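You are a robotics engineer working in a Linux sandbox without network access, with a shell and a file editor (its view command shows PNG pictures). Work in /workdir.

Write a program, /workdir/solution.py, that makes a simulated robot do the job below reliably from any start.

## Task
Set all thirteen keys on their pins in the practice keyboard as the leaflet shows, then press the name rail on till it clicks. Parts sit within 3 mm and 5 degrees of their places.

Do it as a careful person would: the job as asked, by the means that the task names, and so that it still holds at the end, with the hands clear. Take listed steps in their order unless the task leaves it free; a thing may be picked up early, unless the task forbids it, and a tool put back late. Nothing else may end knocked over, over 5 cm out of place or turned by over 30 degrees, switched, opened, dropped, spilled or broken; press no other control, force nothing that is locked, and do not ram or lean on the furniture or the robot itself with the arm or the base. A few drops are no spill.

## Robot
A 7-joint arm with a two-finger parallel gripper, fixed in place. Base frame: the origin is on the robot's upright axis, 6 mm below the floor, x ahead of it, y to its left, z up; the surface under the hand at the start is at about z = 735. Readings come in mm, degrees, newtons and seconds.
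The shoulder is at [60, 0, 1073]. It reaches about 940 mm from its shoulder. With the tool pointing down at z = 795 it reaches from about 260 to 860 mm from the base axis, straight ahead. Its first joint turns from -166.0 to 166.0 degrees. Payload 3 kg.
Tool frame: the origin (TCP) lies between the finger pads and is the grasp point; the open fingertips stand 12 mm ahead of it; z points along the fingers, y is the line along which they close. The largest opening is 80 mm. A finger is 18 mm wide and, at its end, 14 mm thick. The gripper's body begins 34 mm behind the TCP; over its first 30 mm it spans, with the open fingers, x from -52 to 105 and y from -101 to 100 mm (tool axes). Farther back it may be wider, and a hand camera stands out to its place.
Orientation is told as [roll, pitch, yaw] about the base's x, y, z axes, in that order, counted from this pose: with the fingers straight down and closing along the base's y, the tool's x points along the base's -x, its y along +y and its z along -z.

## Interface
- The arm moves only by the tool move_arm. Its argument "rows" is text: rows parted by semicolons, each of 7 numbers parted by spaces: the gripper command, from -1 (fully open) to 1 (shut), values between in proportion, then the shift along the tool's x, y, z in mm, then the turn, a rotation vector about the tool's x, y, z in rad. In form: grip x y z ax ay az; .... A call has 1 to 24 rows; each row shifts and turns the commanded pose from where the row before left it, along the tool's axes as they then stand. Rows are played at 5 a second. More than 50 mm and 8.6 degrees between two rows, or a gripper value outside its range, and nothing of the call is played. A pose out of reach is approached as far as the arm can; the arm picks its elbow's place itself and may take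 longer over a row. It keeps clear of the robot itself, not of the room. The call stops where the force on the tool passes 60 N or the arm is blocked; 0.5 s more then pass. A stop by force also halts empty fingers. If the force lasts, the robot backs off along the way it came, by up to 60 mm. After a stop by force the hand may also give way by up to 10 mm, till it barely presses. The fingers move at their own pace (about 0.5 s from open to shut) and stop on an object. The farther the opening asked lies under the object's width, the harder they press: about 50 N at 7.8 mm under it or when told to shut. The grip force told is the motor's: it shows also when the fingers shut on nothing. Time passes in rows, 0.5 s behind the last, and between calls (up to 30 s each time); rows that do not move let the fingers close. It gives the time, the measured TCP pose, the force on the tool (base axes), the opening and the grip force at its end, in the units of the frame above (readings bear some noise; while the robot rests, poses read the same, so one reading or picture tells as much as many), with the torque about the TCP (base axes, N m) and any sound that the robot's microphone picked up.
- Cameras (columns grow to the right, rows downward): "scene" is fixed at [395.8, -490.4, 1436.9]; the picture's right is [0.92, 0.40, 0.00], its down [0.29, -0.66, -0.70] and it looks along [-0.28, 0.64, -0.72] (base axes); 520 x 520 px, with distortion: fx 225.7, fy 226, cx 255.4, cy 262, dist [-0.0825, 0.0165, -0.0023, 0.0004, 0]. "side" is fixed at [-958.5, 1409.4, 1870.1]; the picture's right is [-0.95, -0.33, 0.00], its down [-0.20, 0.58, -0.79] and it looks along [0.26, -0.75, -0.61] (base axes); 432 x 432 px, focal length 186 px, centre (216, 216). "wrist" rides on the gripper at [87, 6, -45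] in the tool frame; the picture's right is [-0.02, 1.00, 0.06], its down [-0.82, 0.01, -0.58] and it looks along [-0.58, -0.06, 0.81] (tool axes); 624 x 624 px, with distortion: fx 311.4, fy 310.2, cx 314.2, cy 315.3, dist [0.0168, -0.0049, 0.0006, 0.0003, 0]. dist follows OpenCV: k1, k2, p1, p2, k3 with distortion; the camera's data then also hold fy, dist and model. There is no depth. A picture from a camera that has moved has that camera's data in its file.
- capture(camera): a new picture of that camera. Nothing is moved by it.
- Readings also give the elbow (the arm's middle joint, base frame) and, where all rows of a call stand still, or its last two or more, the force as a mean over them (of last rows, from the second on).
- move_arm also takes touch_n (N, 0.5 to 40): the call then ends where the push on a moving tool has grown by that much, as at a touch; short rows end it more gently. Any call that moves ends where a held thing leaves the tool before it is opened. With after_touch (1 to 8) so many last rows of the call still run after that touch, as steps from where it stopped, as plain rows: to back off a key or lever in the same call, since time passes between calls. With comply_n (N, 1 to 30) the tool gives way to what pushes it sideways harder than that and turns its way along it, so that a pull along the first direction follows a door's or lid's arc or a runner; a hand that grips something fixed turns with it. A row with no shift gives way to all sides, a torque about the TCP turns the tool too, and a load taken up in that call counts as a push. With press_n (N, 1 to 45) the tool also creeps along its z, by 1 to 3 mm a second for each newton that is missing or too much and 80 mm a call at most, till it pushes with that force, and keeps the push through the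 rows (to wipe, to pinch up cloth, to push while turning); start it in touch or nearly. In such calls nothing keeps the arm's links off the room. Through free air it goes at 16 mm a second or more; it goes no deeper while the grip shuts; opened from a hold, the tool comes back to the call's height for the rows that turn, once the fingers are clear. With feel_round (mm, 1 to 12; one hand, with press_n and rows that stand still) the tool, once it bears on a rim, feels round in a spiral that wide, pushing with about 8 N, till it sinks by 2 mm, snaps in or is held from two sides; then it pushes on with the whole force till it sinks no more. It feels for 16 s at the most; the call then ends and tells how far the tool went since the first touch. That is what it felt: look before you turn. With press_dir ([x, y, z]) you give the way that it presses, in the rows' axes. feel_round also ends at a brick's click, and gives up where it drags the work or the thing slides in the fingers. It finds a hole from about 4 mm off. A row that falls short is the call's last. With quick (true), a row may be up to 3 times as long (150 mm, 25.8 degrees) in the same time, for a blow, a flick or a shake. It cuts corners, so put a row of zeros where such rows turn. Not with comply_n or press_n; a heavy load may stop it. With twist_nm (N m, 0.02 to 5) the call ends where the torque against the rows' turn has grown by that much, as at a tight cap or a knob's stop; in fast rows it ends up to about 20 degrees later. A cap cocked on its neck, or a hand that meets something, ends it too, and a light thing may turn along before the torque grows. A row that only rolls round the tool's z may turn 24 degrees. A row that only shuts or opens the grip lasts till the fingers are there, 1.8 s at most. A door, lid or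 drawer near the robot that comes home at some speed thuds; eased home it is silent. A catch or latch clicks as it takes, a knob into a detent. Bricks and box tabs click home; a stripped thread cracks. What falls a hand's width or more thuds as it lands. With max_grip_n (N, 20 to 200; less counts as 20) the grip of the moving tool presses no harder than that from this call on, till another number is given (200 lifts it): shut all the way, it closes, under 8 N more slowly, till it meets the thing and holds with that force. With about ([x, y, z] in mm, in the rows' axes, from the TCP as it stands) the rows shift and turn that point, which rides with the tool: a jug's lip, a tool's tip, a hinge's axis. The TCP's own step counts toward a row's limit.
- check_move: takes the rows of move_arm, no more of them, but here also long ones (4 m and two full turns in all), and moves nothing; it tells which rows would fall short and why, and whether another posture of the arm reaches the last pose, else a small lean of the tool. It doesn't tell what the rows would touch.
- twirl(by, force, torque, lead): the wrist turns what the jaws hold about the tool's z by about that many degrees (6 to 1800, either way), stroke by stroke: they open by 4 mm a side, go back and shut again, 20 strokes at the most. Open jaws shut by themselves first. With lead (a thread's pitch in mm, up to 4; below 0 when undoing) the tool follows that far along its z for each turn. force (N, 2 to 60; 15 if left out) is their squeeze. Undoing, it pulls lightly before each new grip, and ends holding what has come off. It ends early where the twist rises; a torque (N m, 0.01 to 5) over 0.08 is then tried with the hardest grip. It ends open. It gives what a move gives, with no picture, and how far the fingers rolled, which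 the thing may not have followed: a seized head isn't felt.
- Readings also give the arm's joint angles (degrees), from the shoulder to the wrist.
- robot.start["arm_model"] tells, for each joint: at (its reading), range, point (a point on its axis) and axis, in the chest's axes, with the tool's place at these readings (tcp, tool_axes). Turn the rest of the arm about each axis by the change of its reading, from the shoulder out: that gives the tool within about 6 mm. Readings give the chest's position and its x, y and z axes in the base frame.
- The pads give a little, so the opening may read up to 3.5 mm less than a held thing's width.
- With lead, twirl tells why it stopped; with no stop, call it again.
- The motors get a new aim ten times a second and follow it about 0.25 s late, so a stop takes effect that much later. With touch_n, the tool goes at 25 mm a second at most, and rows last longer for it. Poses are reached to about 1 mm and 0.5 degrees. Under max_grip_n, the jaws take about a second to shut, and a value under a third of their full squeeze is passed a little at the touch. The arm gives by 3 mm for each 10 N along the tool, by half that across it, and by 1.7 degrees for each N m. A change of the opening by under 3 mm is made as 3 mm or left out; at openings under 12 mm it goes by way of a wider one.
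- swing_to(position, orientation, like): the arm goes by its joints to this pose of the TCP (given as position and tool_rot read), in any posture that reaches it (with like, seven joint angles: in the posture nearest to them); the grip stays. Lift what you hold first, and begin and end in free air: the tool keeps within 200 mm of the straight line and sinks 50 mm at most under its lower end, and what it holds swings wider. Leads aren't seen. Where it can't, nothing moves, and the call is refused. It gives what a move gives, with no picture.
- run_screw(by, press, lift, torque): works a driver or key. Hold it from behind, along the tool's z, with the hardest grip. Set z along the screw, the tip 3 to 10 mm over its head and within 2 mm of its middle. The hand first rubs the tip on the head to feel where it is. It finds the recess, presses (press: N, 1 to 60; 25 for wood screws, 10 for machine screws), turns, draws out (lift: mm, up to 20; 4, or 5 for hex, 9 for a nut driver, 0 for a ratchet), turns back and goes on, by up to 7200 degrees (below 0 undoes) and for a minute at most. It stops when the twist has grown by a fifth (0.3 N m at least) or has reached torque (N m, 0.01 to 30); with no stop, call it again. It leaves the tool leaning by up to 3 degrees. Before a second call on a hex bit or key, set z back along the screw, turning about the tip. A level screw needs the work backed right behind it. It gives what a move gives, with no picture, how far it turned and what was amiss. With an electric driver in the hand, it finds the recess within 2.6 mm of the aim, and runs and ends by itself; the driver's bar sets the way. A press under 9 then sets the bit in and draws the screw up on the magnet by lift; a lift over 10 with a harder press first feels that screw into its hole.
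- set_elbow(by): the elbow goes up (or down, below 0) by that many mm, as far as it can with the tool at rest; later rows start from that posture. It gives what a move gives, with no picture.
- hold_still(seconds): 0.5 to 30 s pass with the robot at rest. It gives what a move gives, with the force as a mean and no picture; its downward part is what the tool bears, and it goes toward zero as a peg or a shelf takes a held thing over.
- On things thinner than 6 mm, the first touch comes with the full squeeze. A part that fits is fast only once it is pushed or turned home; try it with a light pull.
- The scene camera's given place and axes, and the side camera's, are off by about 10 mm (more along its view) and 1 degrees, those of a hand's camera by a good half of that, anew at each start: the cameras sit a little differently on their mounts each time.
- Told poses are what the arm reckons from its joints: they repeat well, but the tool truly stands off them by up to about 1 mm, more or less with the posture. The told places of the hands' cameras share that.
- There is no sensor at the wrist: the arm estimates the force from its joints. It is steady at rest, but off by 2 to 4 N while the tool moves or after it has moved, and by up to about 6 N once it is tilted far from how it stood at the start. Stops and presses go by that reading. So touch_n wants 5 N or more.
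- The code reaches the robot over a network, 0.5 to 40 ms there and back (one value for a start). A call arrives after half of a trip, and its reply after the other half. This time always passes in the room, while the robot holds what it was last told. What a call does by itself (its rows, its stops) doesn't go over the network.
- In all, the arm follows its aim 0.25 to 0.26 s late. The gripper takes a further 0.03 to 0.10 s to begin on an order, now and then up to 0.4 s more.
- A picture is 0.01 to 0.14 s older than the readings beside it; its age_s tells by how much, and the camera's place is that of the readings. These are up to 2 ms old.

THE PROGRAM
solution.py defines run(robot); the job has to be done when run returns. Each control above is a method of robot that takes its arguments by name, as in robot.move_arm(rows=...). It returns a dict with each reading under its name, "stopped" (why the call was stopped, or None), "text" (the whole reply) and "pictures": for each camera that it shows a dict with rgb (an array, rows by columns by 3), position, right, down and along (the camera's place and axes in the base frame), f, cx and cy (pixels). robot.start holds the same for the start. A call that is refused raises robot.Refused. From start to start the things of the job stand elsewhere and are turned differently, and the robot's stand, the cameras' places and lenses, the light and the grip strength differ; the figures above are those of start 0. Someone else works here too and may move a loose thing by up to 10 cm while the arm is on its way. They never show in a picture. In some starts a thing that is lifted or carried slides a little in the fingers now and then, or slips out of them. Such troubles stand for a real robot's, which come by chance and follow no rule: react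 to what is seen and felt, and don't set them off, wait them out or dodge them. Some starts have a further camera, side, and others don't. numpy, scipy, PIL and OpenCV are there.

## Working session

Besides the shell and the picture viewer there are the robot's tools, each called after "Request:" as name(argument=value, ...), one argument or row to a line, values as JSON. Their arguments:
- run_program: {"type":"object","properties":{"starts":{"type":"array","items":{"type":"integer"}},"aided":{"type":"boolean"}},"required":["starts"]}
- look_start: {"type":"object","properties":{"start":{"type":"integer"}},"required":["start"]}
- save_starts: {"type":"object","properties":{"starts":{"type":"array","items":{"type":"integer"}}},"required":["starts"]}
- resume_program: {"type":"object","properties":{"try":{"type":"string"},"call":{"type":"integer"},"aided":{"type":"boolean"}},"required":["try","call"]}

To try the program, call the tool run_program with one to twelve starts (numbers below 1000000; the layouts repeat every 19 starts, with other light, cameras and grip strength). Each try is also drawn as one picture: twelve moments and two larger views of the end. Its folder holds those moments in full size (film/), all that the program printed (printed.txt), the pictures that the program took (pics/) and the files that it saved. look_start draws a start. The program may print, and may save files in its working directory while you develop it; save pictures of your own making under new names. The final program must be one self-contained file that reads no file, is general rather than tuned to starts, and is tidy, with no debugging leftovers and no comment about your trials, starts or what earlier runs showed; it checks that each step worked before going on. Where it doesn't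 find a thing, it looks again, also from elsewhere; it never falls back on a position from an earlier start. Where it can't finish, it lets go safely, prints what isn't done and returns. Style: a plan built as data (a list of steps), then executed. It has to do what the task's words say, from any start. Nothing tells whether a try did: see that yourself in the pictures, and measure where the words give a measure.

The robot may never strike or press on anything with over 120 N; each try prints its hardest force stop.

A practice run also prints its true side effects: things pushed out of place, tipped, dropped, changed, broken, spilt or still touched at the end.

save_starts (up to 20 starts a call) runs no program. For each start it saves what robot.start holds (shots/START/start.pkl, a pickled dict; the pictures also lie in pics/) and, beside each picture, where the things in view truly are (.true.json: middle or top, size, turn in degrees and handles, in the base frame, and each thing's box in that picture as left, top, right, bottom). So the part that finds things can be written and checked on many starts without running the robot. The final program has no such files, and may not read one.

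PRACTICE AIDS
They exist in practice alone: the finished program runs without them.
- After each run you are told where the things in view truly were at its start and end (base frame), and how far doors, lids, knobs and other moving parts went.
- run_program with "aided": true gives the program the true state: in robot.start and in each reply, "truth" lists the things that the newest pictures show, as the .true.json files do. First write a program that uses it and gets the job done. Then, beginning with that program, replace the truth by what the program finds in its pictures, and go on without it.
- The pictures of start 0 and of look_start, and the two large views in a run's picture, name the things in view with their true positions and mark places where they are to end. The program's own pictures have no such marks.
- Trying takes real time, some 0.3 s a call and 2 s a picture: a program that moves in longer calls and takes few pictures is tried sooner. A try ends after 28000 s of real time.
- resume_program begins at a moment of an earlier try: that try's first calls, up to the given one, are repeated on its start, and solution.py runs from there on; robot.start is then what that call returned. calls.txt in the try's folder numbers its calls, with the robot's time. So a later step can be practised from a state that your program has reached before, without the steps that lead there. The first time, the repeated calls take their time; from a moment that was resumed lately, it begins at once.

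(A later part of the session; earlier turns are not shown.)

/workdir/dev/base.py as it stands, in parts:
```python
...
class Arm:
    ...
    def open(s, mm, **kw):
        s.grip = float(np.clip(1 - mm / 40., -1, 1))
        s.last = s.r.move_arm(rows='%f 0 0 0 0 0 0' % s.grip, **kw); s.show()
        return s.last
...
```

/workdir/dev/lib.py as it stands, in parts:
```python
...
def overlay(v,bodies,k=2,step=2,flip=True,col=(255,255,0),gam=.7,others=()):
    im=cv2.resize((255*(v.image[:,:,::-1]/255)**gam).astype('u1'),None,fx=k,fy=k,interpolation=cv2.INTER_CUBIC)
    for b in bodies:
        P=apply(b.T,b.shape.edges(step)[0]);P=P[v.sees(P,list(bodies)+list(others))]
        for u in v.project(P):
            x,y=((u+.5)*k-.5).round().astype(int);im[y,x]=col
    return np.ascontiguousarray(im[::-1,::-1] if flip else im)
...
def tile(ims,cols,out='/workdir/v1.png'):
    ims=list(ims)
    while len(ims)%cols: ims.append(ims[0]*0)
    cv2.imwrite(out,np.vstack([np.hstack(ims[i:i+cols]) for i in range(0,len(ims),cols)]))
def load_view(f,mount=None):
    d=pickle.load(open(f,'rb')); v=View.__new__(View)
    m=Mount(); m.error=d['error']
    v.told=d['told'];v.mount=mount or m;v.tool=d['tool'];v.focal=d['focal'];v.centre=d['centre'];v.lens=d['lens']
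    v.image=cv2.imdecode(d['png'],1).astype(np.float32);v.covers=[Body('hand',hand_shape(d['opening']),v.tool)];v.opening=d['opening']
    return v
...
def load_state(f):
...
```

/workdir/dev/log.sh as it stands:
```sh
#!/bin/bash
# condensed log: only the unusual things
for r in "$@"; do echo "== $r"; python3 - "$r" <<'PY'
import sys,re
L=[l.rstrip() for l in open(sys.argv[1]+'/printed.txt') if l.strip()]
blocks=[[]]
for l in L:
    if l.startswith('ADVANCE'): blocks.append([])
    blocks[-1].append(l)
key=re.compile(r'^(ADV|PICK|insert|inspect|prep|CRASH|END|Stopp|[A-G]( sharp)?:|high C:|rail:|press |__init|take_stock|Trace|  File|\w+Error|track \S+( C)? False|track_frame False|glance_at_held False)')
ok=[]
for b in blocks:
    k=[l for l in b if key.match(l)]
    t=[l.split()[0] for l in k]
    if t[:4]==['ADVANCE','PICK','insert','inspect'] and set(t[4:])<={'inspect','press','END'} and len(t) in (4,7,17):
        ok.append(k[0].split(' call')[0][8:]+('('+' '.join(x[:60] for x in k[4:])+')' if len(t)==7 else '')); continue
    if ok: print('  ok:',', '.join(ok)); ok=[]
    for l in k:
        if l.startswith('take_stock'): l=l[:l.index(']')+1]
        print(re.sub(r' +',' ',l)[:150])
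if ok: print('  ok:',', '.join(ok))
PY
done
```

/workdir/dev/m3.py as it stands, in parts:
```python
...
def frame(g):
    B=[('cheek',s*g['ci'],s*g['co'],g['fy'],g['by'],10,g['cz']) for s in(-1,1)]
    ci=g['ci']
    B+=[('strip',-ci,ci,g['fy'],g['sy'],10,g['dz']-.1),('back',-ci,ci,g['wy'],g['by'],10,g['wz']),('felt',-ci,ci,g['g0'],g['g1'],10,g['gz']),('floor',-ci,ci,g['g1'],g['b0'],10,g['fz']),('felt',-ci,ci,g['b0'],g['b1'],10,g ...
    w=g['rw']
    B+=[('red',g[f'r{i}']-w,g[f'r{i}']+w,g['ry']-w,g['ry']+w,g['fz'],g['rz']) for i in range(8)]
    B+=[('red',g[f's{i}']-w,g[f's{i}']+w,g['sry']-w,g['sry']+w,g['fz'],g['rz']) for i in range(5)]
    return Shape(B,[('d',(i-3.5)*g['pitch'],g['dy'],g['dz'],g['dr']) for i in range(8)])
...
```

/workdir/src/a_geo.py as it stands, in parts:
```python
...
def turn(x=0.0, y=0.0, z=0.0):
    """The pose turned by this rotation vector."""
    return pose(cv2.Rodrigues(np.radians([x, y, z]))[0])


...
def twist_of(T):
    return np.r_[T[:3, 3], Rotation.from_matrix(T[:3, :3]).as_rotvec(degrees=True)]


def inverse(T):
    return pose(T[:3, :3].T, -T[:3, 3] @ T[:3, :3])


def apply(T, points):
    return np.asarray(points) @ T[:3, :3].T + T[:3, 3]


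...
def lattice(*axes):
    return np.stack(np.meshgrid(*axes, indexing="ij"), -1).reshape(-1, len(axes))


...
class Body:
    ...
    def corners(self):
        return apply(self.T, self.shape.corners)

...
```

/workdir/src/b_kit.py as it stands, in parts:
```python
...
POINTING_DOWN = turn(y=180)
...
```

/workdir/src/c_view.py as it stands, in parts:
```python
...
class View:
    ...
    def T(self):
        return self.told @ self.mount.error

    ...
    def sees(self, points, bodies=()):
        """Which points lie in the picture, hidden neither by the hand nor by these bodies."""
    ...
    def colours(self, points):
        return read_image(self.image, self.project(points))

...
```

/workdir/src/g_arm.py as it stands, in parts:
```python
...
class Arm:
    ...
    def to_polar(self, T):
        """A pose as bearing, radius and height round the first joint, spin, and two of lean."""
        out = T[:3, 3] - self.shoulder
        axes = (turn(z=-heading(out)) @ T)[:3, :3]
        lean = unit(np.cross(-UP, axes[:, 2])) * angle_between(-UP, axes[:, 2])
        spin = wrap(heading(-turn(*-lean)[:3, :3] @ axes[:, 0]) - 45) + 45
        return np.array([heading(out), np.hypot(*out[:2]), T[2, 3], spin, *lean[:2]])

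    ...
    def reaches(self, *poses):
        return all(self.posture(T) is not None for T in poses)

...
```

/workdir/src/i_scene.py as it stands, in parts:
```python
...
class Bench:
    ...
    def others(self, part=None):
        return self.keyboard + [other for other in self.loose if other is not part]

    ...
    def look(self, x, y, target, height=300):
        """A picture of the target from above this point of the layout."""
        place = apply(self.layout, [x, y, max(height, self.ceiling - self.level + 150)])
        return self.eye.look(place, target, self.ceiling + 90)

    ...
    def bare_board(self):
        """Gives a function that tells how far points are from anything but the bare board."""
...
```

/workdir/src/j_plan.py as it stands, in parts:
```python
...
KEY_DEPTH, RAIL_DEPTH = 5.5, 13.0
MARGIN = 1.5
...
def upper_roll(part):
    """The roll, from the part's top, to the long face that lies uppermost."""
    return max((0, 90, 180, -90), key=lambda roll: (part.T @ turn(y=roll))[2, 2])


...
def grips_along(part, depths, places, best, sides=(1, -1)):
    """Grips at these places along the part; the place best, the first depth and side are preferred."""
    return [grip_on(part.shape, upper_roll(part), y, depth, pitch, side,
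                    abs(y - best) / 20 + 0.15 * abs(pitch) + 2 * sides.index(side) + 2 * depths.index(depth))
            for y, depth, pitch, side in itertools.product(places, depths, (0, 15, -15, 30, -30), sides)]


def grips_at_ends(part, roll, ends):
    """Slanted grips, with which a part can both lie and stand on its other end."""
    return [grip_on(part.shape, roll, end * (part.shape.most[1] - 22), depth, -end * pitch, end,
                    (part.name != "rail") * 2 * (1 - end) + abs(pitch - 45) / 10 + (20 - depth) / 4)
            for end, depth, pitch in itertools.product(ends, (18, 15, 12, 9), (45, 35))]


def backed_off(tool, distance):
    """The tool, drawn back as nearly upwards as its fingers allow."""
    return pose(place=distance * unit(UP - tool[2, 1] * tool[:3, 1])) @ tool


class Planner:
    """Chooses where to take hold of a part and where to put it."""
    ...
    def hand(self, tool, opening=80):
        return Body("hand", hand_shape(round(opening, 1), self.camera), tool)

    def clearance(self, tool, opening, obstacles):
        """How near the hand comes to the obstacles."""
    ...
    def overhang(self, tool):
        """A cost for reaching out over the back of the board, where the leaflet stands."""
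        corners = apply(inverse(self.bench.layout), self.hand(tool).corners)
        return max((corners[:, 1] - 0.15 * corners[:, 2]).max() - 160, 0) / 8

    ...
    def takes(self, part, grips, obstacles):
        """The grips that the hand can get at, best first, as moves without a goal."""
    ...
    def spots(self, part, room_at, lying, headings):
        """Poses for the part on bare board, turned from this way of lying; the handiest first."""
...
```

Request:
run_program(
  starts=[0,4,9,3],
  aided=true,
)

```text
start 0: the program ran to its end; ended at 543 s after 353 calls; force stops 0; side effects: none; picture: runs/016_start0/film.png
truly, at the start (base frame, mm): key frame middle [342.0, 458.0, 777.0], turned -59.0 degrees; red dot key middle [495.0, 251.0, 754.0], turned -55.0 degrees; orange dot key middle [180.0, 703.0, 754.0], turned -55.0 degrees; yellow dot key middle [423.0, 311.0, 754.0], turned 121.0 degrees; green dot key middle [275.0, 580.0, 754.0], turned 121.0 degrees; teal dot key middle [573.0, 140.0, 754.0], turned -55.0 degrees; blue dot key middle [523.0, 211.0, 754.0], turned -55.0 degrees; purple dot key middle [130.0, 776.0, 754.0], turned -55.0 degrees; wide red dot key middle [207.0, 665.0, 754.0], turned -55.0 degrees; sharp key middle [233.0, 628.0, 760.0], turned 125.0 degrees; sharp key middle [478.0, 302.0, 760.0], turned 125.0 degrees; sharp key middle [155.0, 740.0, 760.0], turned -55.0 degrees; sharp key middle [548.0, 177.0, 760.0], turned -55.0 degrees; sharp key middle [212.0, 336.0, 760.0], turned 48.0 degrees; name rail middle [336.0, 138.0, 754.0], turned 121.0 degrees; keyboard project board middle [322.0, 438.0, 740.0], turned -55.0 degrees
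truly, at the end (base frame, mm): key frame middle [342.0, 458.0, 777.0], turned -59.0 degrees; red dot key middle [305.0, 526.0, 783.0], turned -59.0 degrees; orange dot key middle [318.0, 507.0, 783.0], turned -59.0 degrees; yellow dot key middle [329.0, 488.0, 783.0], turned -59.0 degrees; green dot key middle [275.0, 580.0, 754.0], turned 121.0 degrees; teal dot key middle [573.0, 140.0, 754.0], turned -55.0 degrees; blue dot key middle [523.0, 211.0, 754.0], turned -55.0 degrees; purple dot key middle [130.0, 776.0, 754.0], turned -55.0 degrees; wide red dot key middle [207.0, 665.0, 754.0], turned -55.0 degrees; sharp key middle [511.0, 257.0, 760.0], turned -59.0 degrees; sharp key middle [478.0, 302.0, 760.0], turned 125.0 degrees; sharp key middle [155.0, 740.0, 760.0], turned -55.0 degrees; sharp key middle [548.0, 177.0, 760.0], turned -55.0 degrees; sharp key middle [212.0, 336.0, 760.0], turned 48.0 degrees; name rail middle [336.0, 138.0, 754.0], turned 121.0 degrees; keyboard project board middle [322.0, 438.0, 740.0], turned -55.0 degrees

start 4: the program ran to its end; ended at 548 s after 387 calls; force stops 0; side effects: none; picture: runs/016_start4/film.png
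truly, at the start (base frame, mm): key frame middle [515.0, 127.0, 768.0], turned -92.0 degrees; red dot key middle [504.0, -128.0, 745.0], turned -92.0 degrees; orange dot key middle [524.0, 429.0, 745.0], turned -92.0 degrees; yellow dot key middle [486.0, -34.0, 745.0], turned 88.0 degrees; green dot key middle [524.0, 284.0, 745.0], turned -84.0 degrees; teal dot key middle [528.0, -346.0, 734.0], turned -172.0 degrees; blue dot key middle [503.0, -177.0, 745.0], turned -92.0 degrees; purple dot key middle [527.0, 519.0, 745.0], turned -92.0 degrees; wide red dot key middle [522.0, 382.0, 745.0], turned -92.0 degrees; sharp key middle [516.0, 337.0, 751.0], turned 81.0 degrees; sharp key middle [516.0, -70.0, 751.0], turned 82.0 degrees; sharp key middle [526.0, 474.0, 751.0], turned -92.0 degrees; sharp key middle [502.0, -220.0, 751.0], turned -92.0 degrees; sharp key middle [360.0, 304.0, 751.0], turned -175.0 degrees; name rail middle [314.0, -120.0, 745.0], turned 84.0 degrees; keyboard project board middle [479.0, 128.0, 730.0], turned -92.0 degrees
truly, at the end (base frame, mm): key frame middle [515.0, 127.0, 768.0], turned -92.0 degrees; red dot key middle [522.0, 207.0, 774.0], turned -92.0 degrees; orange dot key middle [521.0, 184.0, 774.0], turned -92.0 degrees; yellow dot key middle [521.0, 162.0, 774.0], turned -92.0 degrees; green dot key middle [520.0, 139.0, 774.0], turned -92.0 degrees; teal dot key middle [528.0, -346.0, 734.0], turned -172.0 degrees; blue dot key middle [503.0, -177.0, 745.0], turned -92.0 degrees; wide red dot key middle [522.0, 382.0, 745.0], turned -92.0 degrees; sharp key middle [516.0, 337.0, 751.0], turned 81.0 degrees; sharp key middle [516.0, -70.0, 751.0], turned 82.0 degrees; sharp key middle [526.0, 474.0, 751.0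], turned -92.0 degrees; sharp key middle [502.0, -220.0, 751.0], turned -92.0 degrees; sharp key middle [360.0, 304.0, 751.0], turned -175.0 degrees; name rail middle [314.0, -120.0, 745.0], turned 84.0 degrees; keyboard project board middle [479.0, 128.0, 730.0], turned -92.0 degrees

start 9: the program ran to its end; ended at 706 s after 464 calls; force stops 1, the hardest at 64 N; side effects: none; picture: runs/016_start9/film.png
truly, at the start (base frame, mm): key frame middle [541.0, 66.0, 771.0], turned -103.0 degrees; red dot key middle [500.0, -180.0, 748.0], turned -98.0 degrees; orange dot key middle [576.0, 373.0, 748.0], turned -98.0 degrees; yellow dot key middle [515.0, -99.0, 748.0], turned 77.0 degrees; green dot key middle [564.0, 221.0, 748.0], turned 81.0 degrees; teal dot key middle [486.0, -382.0, 745.0], turned -112.0 degrees; blue dot key middle [493.0, -229.0, 748.0], turned -98.0 degrees; purple dot key middle [542.0, 546.0, 740.0], turned -93.0 degrees; wide red dot key middle [569.0, 326.0, 748.0], turned -98.0 degrees; sharp key middle [552.0, 267.0, 754.0], turned 81.0 degrees; sharp key middle [493.0, -133.0, 754.0], turned 82.0 degrees; sharp key middle [583.0, 418.0, 754.0], turned -98.0 degrees; sharp key middle [488.0, -272.0, 754.0], turned -98.0 degrees; sharp key middle [403.0, 221.0, 754.0], turned -9.0 degrees; name rail middle [349.0, -149.0, 751.0], turned 90.0 degrees; keyboard project board middle [500.0, 78.0, 734.0], turned -98.0 degrees
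truly, at the end (base frame, mm): key frame middle [541.0, 66.0, 771.0], turned -103.0 degrees; red dot key middle [563.0, 142.0, 777.0], turned -103.0 degrees; orange dot key middle [558.0, 120.0, 777.0], turned -103.0 degrees; yellow dot key middle [552.0, 98.0, 777.0], turned -103.0 degrees; green dot key middle [548.0, 76.0, 777.0], turned -103.0 degrees; teal dot key middle [543.0, 54.0, 777.0], turned -103.0 degrees; blue dot key middle [538.0, 32.0, 777.0], turned -103.0 degrees; purple dot key middle [533.0, 10.0, 777.0], turned -103.0 degrees; wide red dot key middle [528.0, -12.0, 777.0], turned -103.0 degrees; sharp key middle [578.0, 101.0, 783.0], turned -103.0 degrees; sharp key middle [558.0, 12.0, 783.0], turned -103.0 degrees; sharp key middle [584.0, 127.0, 783.0], turned -103.0 degrees; sharp key middle [570.0, 62.0, 783.0], turned -103.0 degrees; sharp key middle [564.0, 37.0, 783.0], turned -103.0 degrees; name rail middle [582.0, 56.0, 805.0], turned -103.0 degrees; keyboard project board middle [501.0, 78.0, 734.0], turned -98.0 degrees

start 3: the program ran to its end; ended at 1038 s after 685 calls; force stops 0; side effects: none; picture: runs/016_start3/film.png
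truly, at the start (base frame, mm): key frame middle [371.0, 478.0, 769.0], turned -56.0 degrees; red dot key middle [522.0, 278.0, 747.0], turned -59.0 degrees; orange dot key middle [232.0, 765.0, 747.0], turned -59.0 degrees; yellow dot key middle [319.0, 619.0, 747.0], turned 120.0 degrees; green dot key middle [533.0, 390.0, 747.0], turned 106.0 degrees; teal dot key middle [593.0, 158.0, 747.0], turned -59.0 degrees; blue dot key middle [547.0, 235.0, 747.0], turned -59.0 degrees; purple dot key middle [186.0, 843.0, 747.0], turned -59.0 degrees; wide red dot key middle [257.0, 724.0, 747.0], turned -59.0 degrees; sharp key middle [287.0, 662.0, 753.0], turned -62.0 degrees; sharp key middle [505.0, 321.0, 753.0], turned 124.0 degrees; sharp key middle [210.0, 805.0, 753.0], turned -59.0 degrees; sharp key middle [570.0, 198.0, 753.0], turned -59.0 degrees; sharp key middle [268.0, 302.0, 753.0], turned -152.0 degrees; name rail middle [410.0, 103.0, 747.0], turned -52.0 degrees; keyboard project board middle [359.0, 483.0, 732.0], turned -59.0 degrees
truly, at the end (base frame, mm): key frame middle [372.0, 479.0, 769.0], turned -56.0 degrees; red dot key middle [333.0, 544.0, 775.0], turned -56.0 degrees; orange dot key middle [345.0, 526.0, 775.0], turned -56.0 degrees; yellow dot key middle [357.0, 509.0, 775.0], turned -56.0 degrees; green dot key middle [369.0, 490.0, 775.0], turned -56.0 degrees; teal dot key middle [381.0, 472.0, 775.0], turned -56.0 degrees; blue dot key middle [393.0, 454.0, 775.0], turned -56.0 degrees; purple dot key middle [405.0, 435.0, 775.0], turned -56.0 degrees; wide red dot key middle [417.0, 417.0, 775.0], turned -56.0 degrees; sharp key middle [357.0, 551.0, 780.0], turned -56.0 degrees; sharp key middle [406.0, 475.0, 780.0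], turned -56.0 degrees; sharp key middle [371.0, 528.0, 780.0], turned -56.0 degrees; sharp key middle [393.0, 497.0, 780.0], turned -56.0 degrees; sharp key middle [421.0, 455.0, 780.0], turned -56.0 degrees; name rail middle [406.0, 501.0, 802.0], turned 124.0 degrees; keyboard project board middle [359.0, 483.0, 732.0], turned -59.0 degrees
```

```bash
cd /workdir; dev/log.sh runs/016*
```

```text
== runs/016_start0
__init__ mount [0.3, -0.7, -5.9, 0.2, -0.2, -0.4] frame [342.6, 457.9, 744.3, 0.0, 0.0, -58.7] 0.9428 grey 127 (38.6s)
take_stock missing []
  ok: C, D, E
ADVANCE F call 149 view 41
preparing (18.2s)
PICK sharp grip [0.0, -20.0, 15.9, 119.3, -119.3, 15.7] w 11.3 d 14.0 cost 2.2 op 20.3 polar [ 74. 668. 777. 141. -9. -12.] goal [260.0, 40.0, 16.0, 0
ADVANCE F call 181 view 47
F: no way to take hold of F
take_stock missing []
ADVANCE F call 208 view 54
F: no way to take hold of F
take_stock missing []
ADVANCE F call 235 view 61
F: no way to take hold of F
take_stock missing []
ADVANCE F call 262 view 68
F: no way to take hold of F
take_stock missing []
ADVANCE F call 289 view 75
F: no way to take hold of F
take_stock missing []
ADVANCE F call 316 view 82
F: no way to take hold of F
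take_stock missing []
ADVANCE F call 343 view 89
F: no way to take hold of F
Stopped: F could not be seated. Not done: seat F; seat G; seat A; seat B; seat high C; seat C sharp; seat D sharp; seat F sharp; seat G sharp; seat A 
END real 634
== runs/016_start3
__init__ mount [-2.1, -3.0, 10.8, -0.1, 0.4, 0.1] frame [371.2, 479.0, 736.7, 0.0, 0.0, -56.2] 0.9311 grey 172 (39.7s)
take_stock missing []
  ok: C, D, E, F, G
ADVANCE A call 214 view 55
PICK A grip [1.6, -40.0, 16.7, -127.3, 127.3, 0.0] w 11.4 d 5.5 cost 0.0 op 20.4 polar [ 25. 502. 763. 5. 0. -0.] goal [32.8, 3.6, 45.5, 0.0, 0.0, 0.0
A: the arm stopped: stopped in row 3: the held thing left the tool; the commanded pose is now the measured one
take_stock missing []
ADVANCE A call 245 view 62
PICK A grip [1.6, -40.0, 16.7, -127.3, 127.3, 0.0] w 11.4 d 5.5 cost 0.0 op 20.4 polar [ 25. 494. 763. 6. 0. -0.] goal [32.8, 3.6, 45.5, 0.0, 0.0, 0.0
A: the arm stopped: stopped in row 3: the held thing left the tool; the commanded pose is now the measured one
take_stock missing []
ADVANCE A call 273 view 69
PICK A grip [1.6, -40.0, 16.7, -127.3, 127.3, 0.0] w 11.4 d 5.5 cost 0.0 op 20.4 polar [ 25. 491. 763. 6. 0. -0.] goal [32.8, 3.6, 45.5, 0.0, 0.0, 0.0
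A: the arm stopped: stopped in row 4: the held thing left the tool; the commanded pose is now the measured one
take_stock missing []
  ok: A
ADVANCE B call 328 view 83
PICK B grip [4.8, -50.0, 18.7, -119.3, 119.3, 15.7] w 11.4 d 5.5 cost 2.8 op 20.4 polar [ 84. 819. 766. -53. -12. -9.] goal [54.7, 3.7, 45.5, 0.0, 0.0
insert B [-0.49 0.08 15.22 3.97 -0.34 0.1 ] 6.629719401426156
insert B [ 0.15 -0.47 6.45 -0.3 -0.17 -0.05] 6.97035262493997
inspect B [ 0.01 -0.56 -0.15 0.24 0.21 -0.01] 0.74
  ok: high C, C sharp, D sharp, F sharp, G sharp
ADVANCE A sharp call 483 view 127
preparing (22.6s)
PICK sharp grip [0.0, -40.0, -13.8, 0.0, -0.0, -90.0] w 11.2 d 14.0 cost 1.0 op 20.2 polar [ 50. 350. 755. 68. -0. 0.] goal [200.0, 0.0, 15.7, 0.0, 18
ADVANCE A sharp call 508 view 133
preparing (12.6s)
PICK sharp grip [0.0, -20.0, -13.8, 0.0, -0.0, -90.0] w 11.2 d 14.0 cost 0.0 op 20.2 polar [ 37. 505. 765. -3. 0. 0.] goal [280.0, 0.0, 15.7, 0.0, 180
track sharp False [0. 0. 0. 0. 0. 0.] sure 0.29
A sharp: sharp is no longer where it was
take_stock missing []
  ok: A sharp
ADVANCE rail call 582 view 153
preparing (15.2s)
PICK rail grip [7.1, 85.1, 0.0, 84.9, -35.2, -35.2] w 26.1 d 18.0 cost 0.5 op 35.1 polar [ 30. 342. 753. 98. -44. -7.] goal [300.0, 0.0, 107.1, 87.8, 
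ADVANCE rail call 613 view 159
preparing (13.8s)
PICK rail grip [0.0, 85.1, 9.9, 100.8, -100.8, 41.8] w 20.5 d 18.0 cost 0.5 op 29.5 polar [ 25. 522. 930. 39. 28. -35.] goal [260.0, -60.0, 13.0, -0.0
  ok: rail(press rail 0.0 45 True (22.7s) inspect rail [-0.6  -0.16  0.33 -0.1   0.02 -0.09] 0.61 END real 1343)
== runs/016_start4
__init__ mount [-4.2, 1.5, -2.0, 0.0, 0.4, 0.1] frame [515.5, 127.0, 734.4, -0.0, -0.0, -92.0] 0.9791 grey 115 (37.8s)
take_stock missing []
  ok: C, D, E, F
ADVANCE G call 175 view 48
G: no way to take hold of G
take_stock missing []
ADVANCE G call 203 view 55
G: no way to take hold of G
take_stock missing []
ADVANCE G call 231 view 62
G: no way to take hold of G
take_stock missing []
ADVANCE G call 262 view 69
G: no way to take hold of G
take_stock missing []
ADVANCE G call 293 view 76
G: no way to take hold of G
take_stock missing []
ADVANCE G call 321 view 83
G: no way to take hold of G
take_stock missing []
ADVANCE G call 349 view 90
G: no way to take hold of G
take_stock missing []
ADVANCE G call 379 view 97
G: no way to take hold of G
Stopped: G could not be seated. Not done: seat G; seat A; seat B; seat high C; seat C sharp; seat D sharp; seat F sharp; seat G sharp; seat A sharp; c
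END real 609
== runs/016_start9
__init__ mount [2.3, 2.1, -2.6, -0.2, -0.0, 0.2] frame [540.1, 65.6, 737.2, -0.0, -0.0, -103.0] 0.958 grey 148 (37.5s)
take_stock missing []
  ok: C, D, E, F, G, A, B, high C, C sharp, D sharp, F sharp, G sharp, A sharp
ADVANCE rail call 431 view 115
PICK rail grip [0.0, -45.0, 12.4, -127.3, 127.3, 0.0] w 21.1 d 13.0 cost 0.0 op 30.1 polar [-20. 307. 763. -70. 0. 0.] goal [-0.1, 42.1, 66.2, 0.0, 0.
insert rail [-0.13 -0.1 2.28 0.42 -0.41 0.15] 0.0
inspect rail [ 1.03 -0.22 1.25 0.13 -0.24 0.11] 0.54
Stopped: the arm stopped: stopped in row 2: the force on the tool passed its limit at 64 N (the readings are from after the stop); the commanded pose 
END real 970
```

```bash
cd /workdir && cat > dev/seg.sh <<'EOF'
#!/bin/bash
# seg.sh run pattern count
grep -v '^$' runs/$1/printed.txt | awk "/$2/{f=1} f" | sed 's/; the commanded.*//; s/, /,/g; s/  */ /g' | grep -v '^ swing' | head -${3:-30} | cut -c1-${4:-200}
EOF
chmod +x dev/seg.sh; dev/seg.sh 016_start9 '^inspect rail' 12; dev/seg.sh 016_start3 'ADVANCE A call 214' 18 | tail -9;  dev/seg.sh 016_start3 'ADVANCE A call 245' 18 | tail -9; dev/seg.sh 016_start3 'ADVANCE A call 30' 22 | tail -12; grep glance runs/016_start3/printed.txt | awk 'NR%3==1' | cut -c1-80
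```

```text
inspect rail [ 1.03 -0.22 1.25 0.13 -0.24 0.11] 0.54
misfit TRUE name rail d [-0.33 0.32 1.19] tilt 0 (0.3s)
 . t697.5 n2 [581.5,56.1,859.0] err [-0.2,0.1,0.0,-0.1,0.0,0.2] F [-1.2,-0.1,1.3] op 0.0 26.0 J [13,16,-6,132,3,31,16] 
 . t698.4 n1 [581.6,56.1,839.4] err [-0.3,0.1,-0.4,-0.1,-0.1,0.2] F [0.4,0.2,1.0] op 0.0 27.1 J [12,19,-6,132,4,28,15] 
 . t700.2 n11 {'touch_n': 6} [580.9,55.7,831.6] err [0.3,-0.4,-12.6,-0.1,-0.1,0.2] F [0.4,0.6,1.1] op 0.0 27.2 J [12,20,-6,132,4,27,15] stopped in row 7: the force on the tool changed by as much as wa
 . t703.7 n0 {'press_n': 45} [581.2,56.0,830.2] err [-0.2,0.4,1.4,-0.0,-0.1,-0.0] F [-17.3,-1.5,45.8] op 0.0 26.6 J [12,20,-6,132,4,27,15] {'heard': 'snap'}
 . t704.6 n5 [583.6,56.5,830.3] err [-2.1,0.9,28.7,0.0,0.0,0.2] F [-0.5,0.7,1.6] op 0.0 0.4 J [12,20,-6,131,4,27,15] stopped in row 2: the force on the tool passed its limit at 64 N (the readings are 
Stopped: the arm stopped: stopped in row 2: the force on the tool passed its limit at 64 N (the readings are from after the stop)
 . t705.9 n4 [582.4,55.9,984.1] err [1.0,-0.9,0.9,-0.0,-0.1,-0.1] F [-1.0,0.8,-0.6] op 0.0 0.1 J [13,2,-7,129,0,48,18] {'stops so far': '1,the hardest at 64 N'}
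END real 970
track A True [ 0.21 0.15 -0.02 0.01 -0.11 -0.03] sure 0.67
 . t323.7 n5 {'touch_n': 7} [512.8,214.2,764.5] err [0.0,0.2,-0.2,-0.2,-0.1,0.0] F [0.7,3.1,0.6] op 19.9 0.1 J [33,28,-6,134,10,17,-12] 
 . t324.6 n0 [512.8,214.2,764.6] err [0.0,0.2,-0.3,-0.2,-0.1,0.0] F [0.6,3.1,0.6] op 10.2 32.9 J [33,28,-6,134,10,17,-12] 
 . t325.8 n3 [512.0,214.1,794.5] err [0.8,0.3,-0.2,-0.2,-0.0,0.0] F [0.0,2.1,-1.5] op 10.2 32.7 J [34,23,-8,136,8,21,-11] 
 . t326.9 n11 [505.4,224.4,859.0] err [-6.4,-251.8,7.8,0.2,0.0,2.6] F [0.1,2.9,-0.4] op 0.0 25.3 J [37,13,-10,137,4,29,-7] stopped in row 3: the held thing left the tool
A: the arm stopped: stopped in row 3: the held thing left the tool
 . t327.9 n0 [505.5,224.4,858.9] err [-0.1,-0.1,0.1,-0.1,-0.0,0.0] F [0.0,2.9,-0.4] op 6.0 0.2 J [37,13,-10,137,4,29,-7] 
 . t329.6 n5 [505.2,224.4,919.2] err [0.2,0.1,-0.2,-0.1,0.0,-0.0] F [-0.4,1.3,-1.3] op 6.0 0.1 J [37,5,-10,137,1,37,-5] 
 . t333.2 n14 [512.8,278.9,969.5] err [-0.3,0.4,0.4,0.2,0.1,0.1] F [0.3,1.4,0.8] op 6.0 0.0 J [42,4,-10,128,1,46,90] 
track A True [-0.13 -0.12 -0.12 -0.08 0.01 0.04] sure 0.72
 . t361.7 n5 {'touch_n': 7} [506.3,210.9,764.9] err [-0.2,0.6,-0.5,0.1,-0.2,-0.1] F [-0.2,0.7,1.6] op 20.6 0.0 J [25,27,0,136,0,16,-6] 
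 . t362.6 n0 [506.4,210.7,765.0] err [-0.2,0.4,-0.6,-0.2,-0.1,0.0] F [-0.4,1.0,1.5] op 10.2 32.8 J [25,27,0,136,0,16,-7] 
 . t363.8 n3 [506.4,210.5,794.5] err [-0.1,0.2,-0.1,-0.2,-0.2,0.0] F [-0.2,1.2,-0.5] op 0.0 25.5 J [25,22,0,137,0,19,-6] stopped in row 3: the held thing left the tool
A: the arm stopped: stopped in row 3: the held thing left the tool
 . t364.7 n0 [506.6,210.5,794.5] err [-0.2,-0.1,0.0,0.0,0.0,0.0] F [-0.2,1.2,-0.5] op 6.0 0.2 J [25,22,0,137,0,19,-6] 
 . t366.2 n4 [506.4,210.4,854.8] err [0.1,-0.1,-0.3,0.0,0.0,0.0] F [-0.5,1.6,-0.5] op 6.0 0.1 J [25,13,0,138,0,27,-6] 
 . t370.0 n15 [513.8,265.8,970.1] err [0.4,0.8,-0.2,-0.1,-0.1,0.1] F [-0.8,2.4,-0.1] op 6.0 0.0 J [31,3,-1,130,0,46,90] 
 . t371.0 n1 [512.6,265.2,969.8] err [0.5,-0.5,0.1,-0.1,-0.1,-0.0] F [-0.2,1.5,0.2] op 6.0 0.1 J [31,3,-1,130,0,46,90] 
track A True [ 0.23 -0.14 0.23 -0.02 0.02 -0.02] sure 0.73
 . t432.5 n5 {'touch_n': 7} [487.3,197.9,764.7] err [-0.6,-0.1,-0.2,-0.1,-0.1,-0.0] F [-2.0,2.0,0.7] op 20.0 0.1 J [25,25,0,140,0,14,-7] 
 . t433.5 n0 [487.3,197.9,764.8] err [-0.6,-0.1,-0.3,-0.1,-0.1,-0.0] F [-2.4,1.5,0.8] op 10.2 33.1 J [25,25,0,140,0,14,-7] 
 . t434.6 n3 [486.2,197.7,794.2] err [0.5,0.3,0.3,-0.1,-0.0,-0.0] F [-2.6,0.3,-0.7] op 10.2 32.8 J [25,20,0,142,0,17,-7] 
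 . t437.6 n11 [359.8,430.5,866.7] err [0.0,0.5,0.1,-0.1,0.1,-0.4] F [-0.4,1.7,-1.8] op 10.2 32.6 J [44,15,10,132,-4,32,24] 
 . t439.3 n0 [360.0,430.3,866.5] err [-0.1,0.1,0.2,-0.1,0.1,-0.2] F [-0.3,2.2,-1.8] op 10.2 33.4 J [55,15,0,132,0,32,20] 
 . t440.3 n1 [359.9,430.0,867.3] err [0.2,0.0,-0.5,-0.1,0.2,0.1] F [-0.5,2.0,-2.1] op 10.2 33.1 J [55,15,0,132,0,32,21] 
 [view 78]
glance_at_held True [0.52 0.17 0.5 0.1 0.1 0.05] sure 0.64 (4.5s)
track_frame True [ 0.23 -0.03 -0.02 0. 0. -0.07] share 0.72
 . t445.9 n3 [360.6,429.4,822.2] err [0.4,0.4,0.0,-0.0,-0.1,0.1] F [-1.0,2.9,-0.8] op 10.2 32.7 J [55,21,0,132,0,26,21] 
 [view 79]
glance_at_held True [ 0.41  0.13 -0.38 -0.21  0.2  -0.16] sure 0.60 (5.6s)
glance_at_held True [ 0.89  0.15  0.22  0.1   0.12 -0.05] sure 0.61 (4.2s)
glance_at_held True [-0.17  0.12  0.59 -0.03 -0.43  0.13] sure 0.53 (3.0s)
glance_at_held True [ 0.13  0.23 -0.28  0.48 -0.36  0.02] sure 0.62 (5.3s)
glance_at_held True [ 0.57  0.11 -0.88 -0.82  0.09  0.01] sure 0.59 (3.2s)
glance_at_held True [0.52 0.17 0.5  0.1  0.1  0.05] sure 0.64 (4.5s)
glance_at_held True [ 0.23  0.1   0.43  0.08 -0.44  0.17] sure 0.48 (3.6s)
glance_at_held True [ 0.44  0.27 -0.43  0.48 -4.01 -0.18] sure 0.54 (3.5s)
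glance_at_held True [ 0.23  0.12  0.48  0.11 -0.01  0.2 ] sure 0.66 (3.6s)
glance_at_held True [-0.23  0.18  0.03 -0.96 -0.11  0.11] sure 0.58 (2.5s)
glance_at_held True [ 0.15  0.2   0.27 -0.65 -0.04 -0.54] sure 0.55 (2.3s)
glance_at_held True [ 0.38  0.21 -0.3   1.6   0.08  0.03] sure 0.58 (2.3s)
glance_at_held True [-1.03  0.47  0.26  0.87 -0.42  0.14] sure 0.59 (2.6s)
glance_at_held True [-0.76  0.16 -0.48  0.1  -0.99  0.11] sure 0.45 (2.5s)
glance_at_held True [-0.37  0.1  -0.89 -0.38 -0.05 -0.02] sure 0.46 (2.5s)
glance_at_held True [-1.    0.16 -0.03 -0.11  0.17  0.05] sure 0.60 (2.7s)
glance_at_held True [ 0.22  0.12  0.66  0.15 -0.18  0.05] sure 0.54 (2.9s)
```

```bash
cd /workdir && cat >> dev/lib.py <<'EOF'
def setup(run,call,view=None):
    arm,b,place=load_state('runs/%s/s%04d.pkl'%(run,call));pl=Planner(arm,b)
    if view is not None:
        it=itertools.cycle([load_view('runs/%s/v%03d.pkl'%(run,n)) for n in (view,view+1)]);b.look=lambda *a:next(it)
    return arm,b,pl,place
def rel(b,p): return twist_of(inverse(b.frame.T)@p.T).round(1)
EOF
cat > dev/t14.py <<'EOF'
exec(open('/workdir/dev/lib.py').read())
ims=[]
for run,c,vn,shows in (('016_start0',181,47,(47,51)),('016_start4',175,48,(49,52))):
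    arm,b,pl,place=setup(run,c,vn)
    p=[q for q in b.loose if q.name==place][0]
    print(rel(b,p),upper_roll(p),arm.to_polar(p.T@POINTING_DOWN))
    gs=[g for g in (grips_along(p,[14,9,KEY_DEPTH],range(-100,101,10),-20)+grips_at_ends(p,upper_roll(p),[1,-1])) if g]
    C=collections.Counter()
    for g in gs:
        tool=p.T@g.T;op=g.width+5
        worst=min(b.others(p),key=lambda o:pl.clearance(tool,op,[o]))
        C[(pl.clearance(tool,g.width+4,[p])>MARGIN,pl.hand(tool,op).corners[:,2].min()>p.corners[:,2].min()+MARGIN,arm.reaches(tool,backed_off(tool,50)),worst.name if pl.clearance(tool,op,[worst])<MARGIN else '')]+=1
    print(C,len(list(pl.takes(p,gs,b.others(p)))))
    ra=b.bare_board();print('spots',len(pl.spots(p,ra,turn(y=upper_roll(p)),range(-150,181,30))))
    for n in shows: ims.append(overlay(load_view('runs/%s/v%03d.pkl'%(run,n)),b.others(),k=1.4))
tile(ims,2)
EOF
python3 dev/t14.py
```

```text
[-139.5    5.6   10.8    0.5   -0.2 -179.5] 0 [ 69.67 618.78 755.08  52.05  -0.2    0.29]
Counter({(np.True_, np.True_, True, 'frame'): 456, (np.False_, np.False_, True, 'frame'): 46, (np.False_, np.True_, True, 'frame'): 22, (np.True_, np.True_, False, 'frame'): 14, (np.True_, np.False_, False, 'frame'): 9, (np.False_, np.False_, False, 'frame'): 8, (np.True_, np.False_, True, 'frame'): 5, (np.False_, np.True_, False, 'frame'): 2}) 0
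spots 16
[472.8  30.1   1.    6.7 -92.    9.2] 90 [-36.55 582.78 735.4  -43.6  -65.6  -64.71]
Counter({(np.True_, np.True_, False, ''): 178, (np.True_, np.True_, True, ''): 172, (np.True_, np.False_, False, ''): 70, (np.False_, np.False_, True, ''): 49, (np.True_, np.False_, True, ''): 47, (np.False_, np.False_, False, ''): 35, (np.False_, np.True_, True, ''): 9, (np.False_, np.True_, False, ''): 2}) 180
spots 20
```

View /workdir/v1.png

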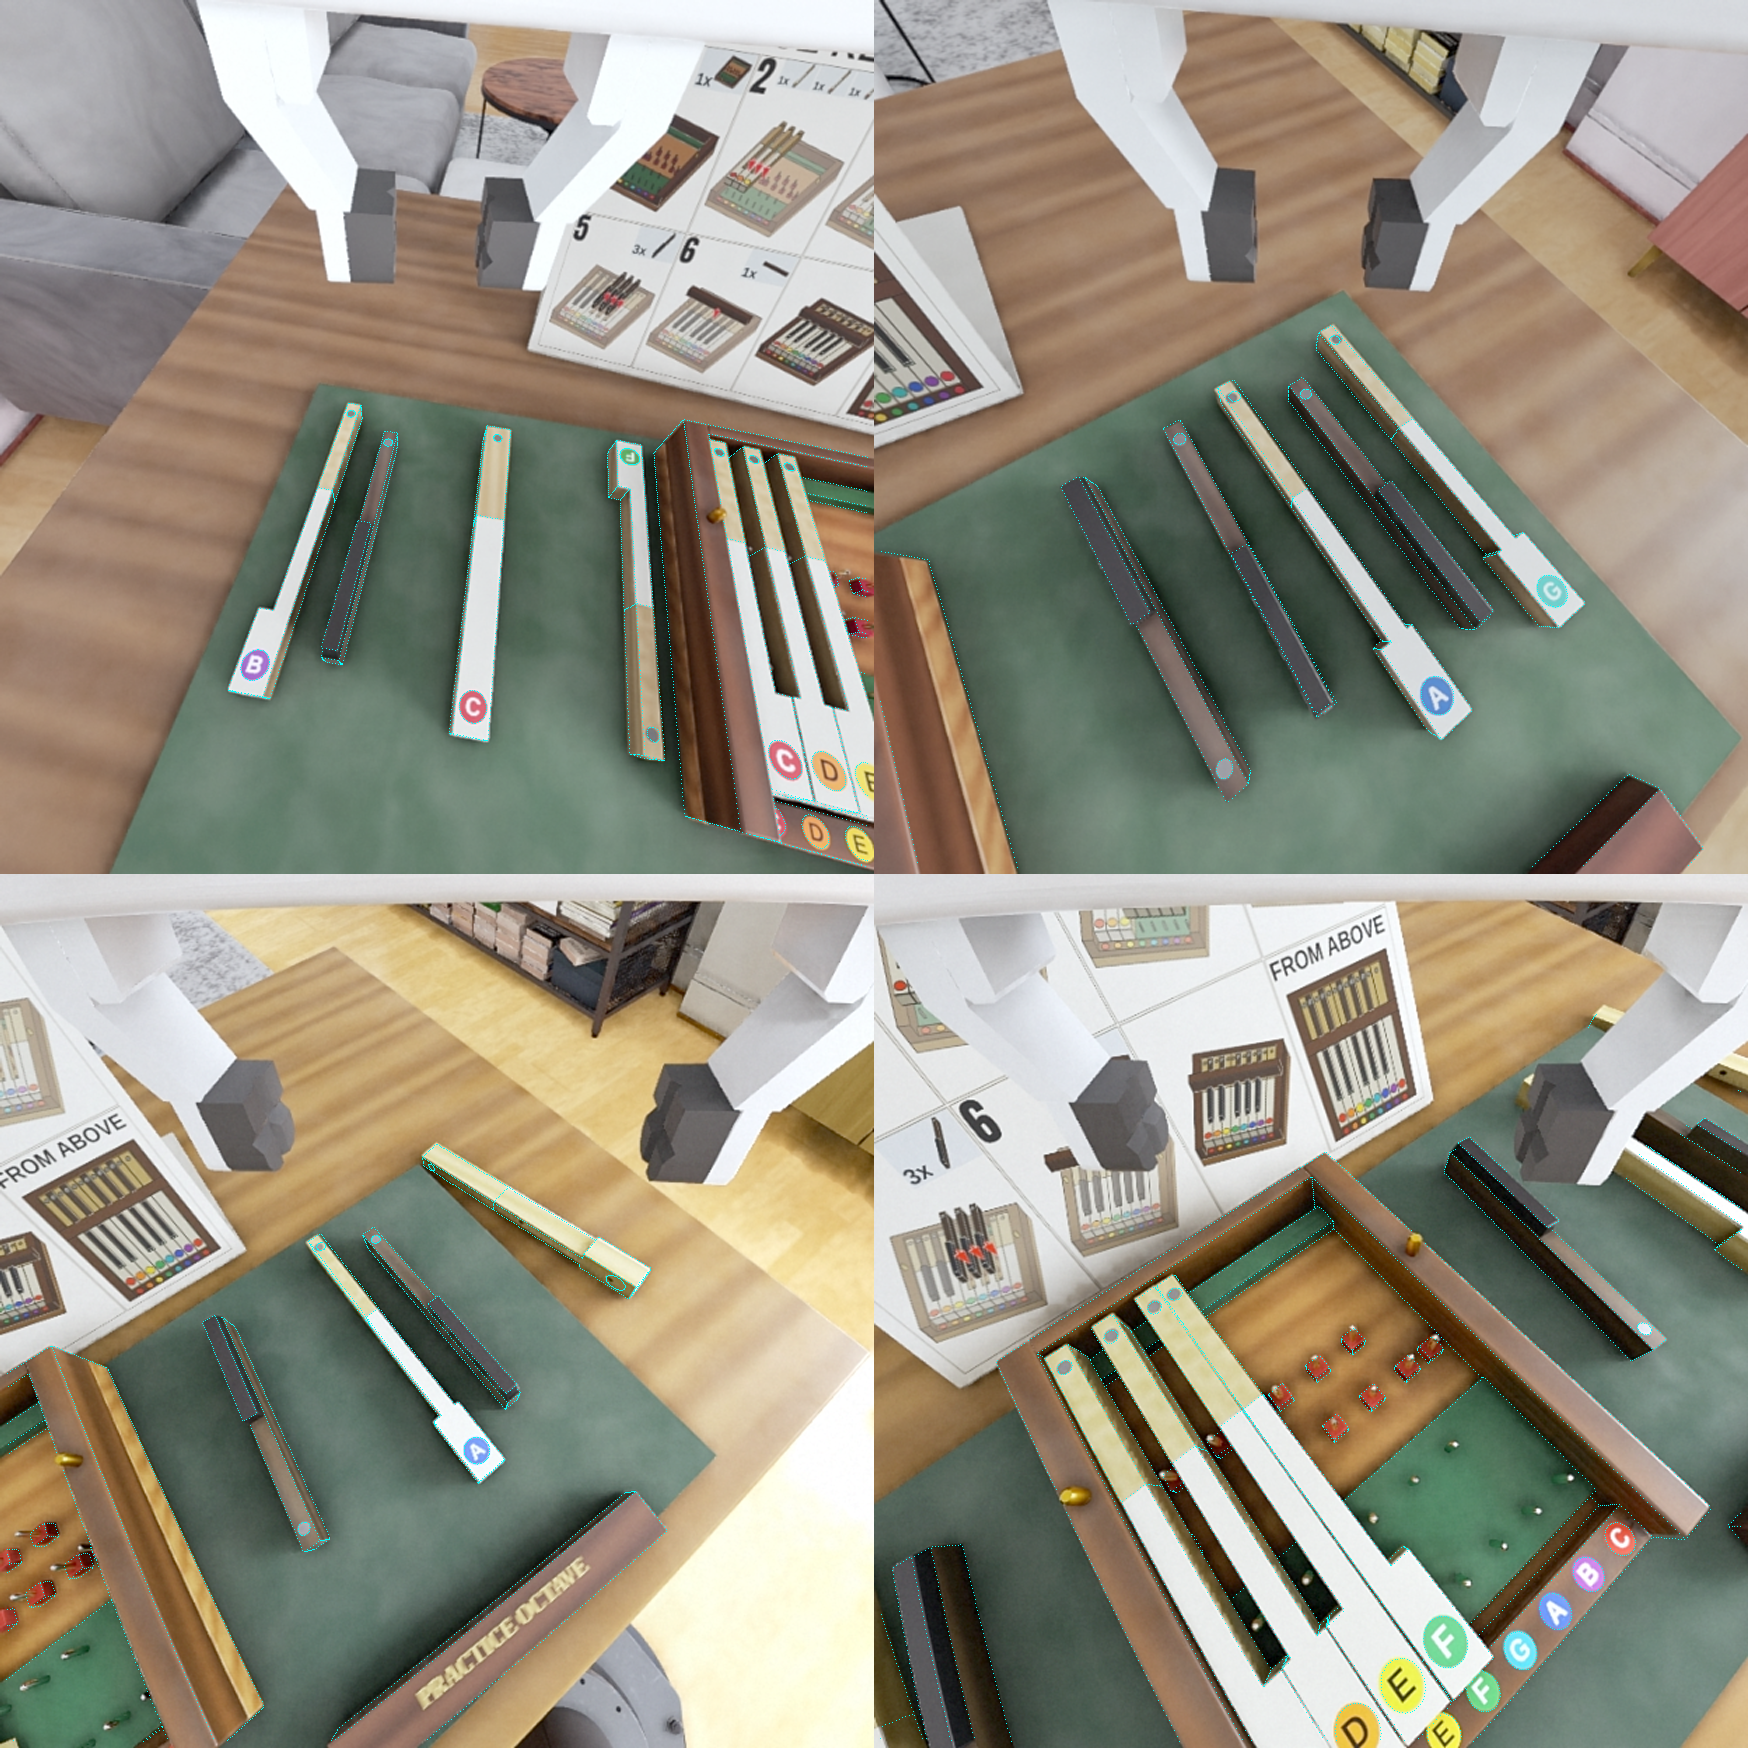

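```bash
cd /workdir && cat > dev/t14.py <<'EOF'
exec(open('/workdir/dev/lib.py').read())
ims=[]
for run,c,vn in (('016_start4',175,48),('016_start0',181,47),('016_start3',483,127),('016_start3',582,153)):
    arm,b,pl,place=setup(run,c,vn)
    ra=b.bare_board()
    g=lattice(np.arange(-560,560,2.),np.arange(-320,240,2.),[0]);P=apply(b.layout,g)
    m=ra(P).reshape(560,-1).T[::-1]
    ims+=[np.dstack([np.clip(m*5,0,255)]*3).astype('u1')]
    for k in (0,1):
        v=b.look();ims.append((v.colours(P)*v.sees(P,b.others())[:,None]).reshape(560,-1,3).transpose(1,0,2)[::-1,:,::-1].astype('u1'))
tile(ims,3)
arm,b,pl,place=setup('016_start4',175,48);ra=b.bare_board()
p=[q for q in b.loose if q.name==place][0]
print([twist_of(inverse(b.layout)@T@turn(y=-90)).round()[[0,1,5]].tolist() for T in pl.spots(p,ra,turn(y=90),range(-150,181,30))])
for end in (1,-1):
    for g in grips_at_ends(p,90,[end]):
        if g:
            tool=p.T@g.T
            print(end,g.depth,round(pl.clearance(tool,g.width+4,[p]),1),round(pl.hand(tool,g.width+5).corners[:,2].min()-p.corners[:,2].min(),1),round(pl.clearance(tool,g.width+5,b.others(p)),1),arm.reaches(tool),arm.to_polar(tool).round(),round(pl.overhang(tool),1))
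EOF
python3 dev/t14.py
```

```text
[[400.0, 0.0, 0.0], [400.0, -60.0, 0.0], [260.0, 0.0, 0.0], [-160.0, -20.0, 0.0], [400.0, 0.0, 180.0], [140.0, 0.0, 0.0], [400.0, -60.0, 180.0], [-300.0, -60.0, 0.0], [260.0, 0.0, 180.0], [-160.0, -20.0, 180.0], [-300.0, -140.0, -90.0], [-300.0, -140.0, 90.0], [-240.0, -140.0, -60.0], [-300.0, -0.0, 0.0], [220.0, -60.0, -30.0], [140.0, 0.0, 180.0], [-300.0, -60.0, 180.0], [280.0, -140.0, 90.0], [300.0, -140.0, -90.0], [-300.0, -0.0, 180.0]]
1 18 1.8 -5.9 24.1 False [-31. 654. 734.  38. -31.  35.] 24.1
1 18 1.8 -6.0 19.3 True [-31. 654. 734.  38. -24.  28.] 19.5
1 15 1.8 -2.9 26.0 False [-31. 654. 737.  38. -31.  35.] 24.1
1 15 1.8 -3.0 21.6 True [-31. 654. 737.  38. -24.  28.] 19.4
1 12 1.9 0.1 28.1 False [-31. 654. 740.  38. -31.  35.] 24.0
1 12 2.0 0.0 24.1 True [-31. 654. 740.  38. -24.  28.] 19.4
1 9 2.0 3.1 30.2 False [-31. 654. 743.  38. -31.  35.] 24.0
1 9 2.0 3.0 26.5 True [-31. 654. 743.  38. -24.  28.] 19.3
-1 18 1.8 6.6 35.9 False [ -44.  519.  746. -127.   33.  -28.] 0.0
-1 18 1.8 6.7 35.1 False [ -44.  519.  746. -127.   25.  -22.] 0.0
-1 15 1.8 9.6 36.8 False [ -44.  519.  749. -127.   33.  -28.] 0.0
-1 15 1.8 9.7 35.9 False [ -44.  519.  749. -127.   25.  -22.] 0.0
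-1 12 1.8 12.6 37.7 False [ -44.  519.  752. -127.   33.  -28.] 0.0
-1 12 1.8 12.7 36.8 False [ -44.  519.  752. -127.   25.  -22.] 0.0
-1 9 1.8 15.6 38.7 False [ -44.  519.  755. -127.   33.  -28.] 0.0
-1 9 1.8 15.7 37.9 False [ -44.  519.  755. -127.   25.  -22.] 0.0
```

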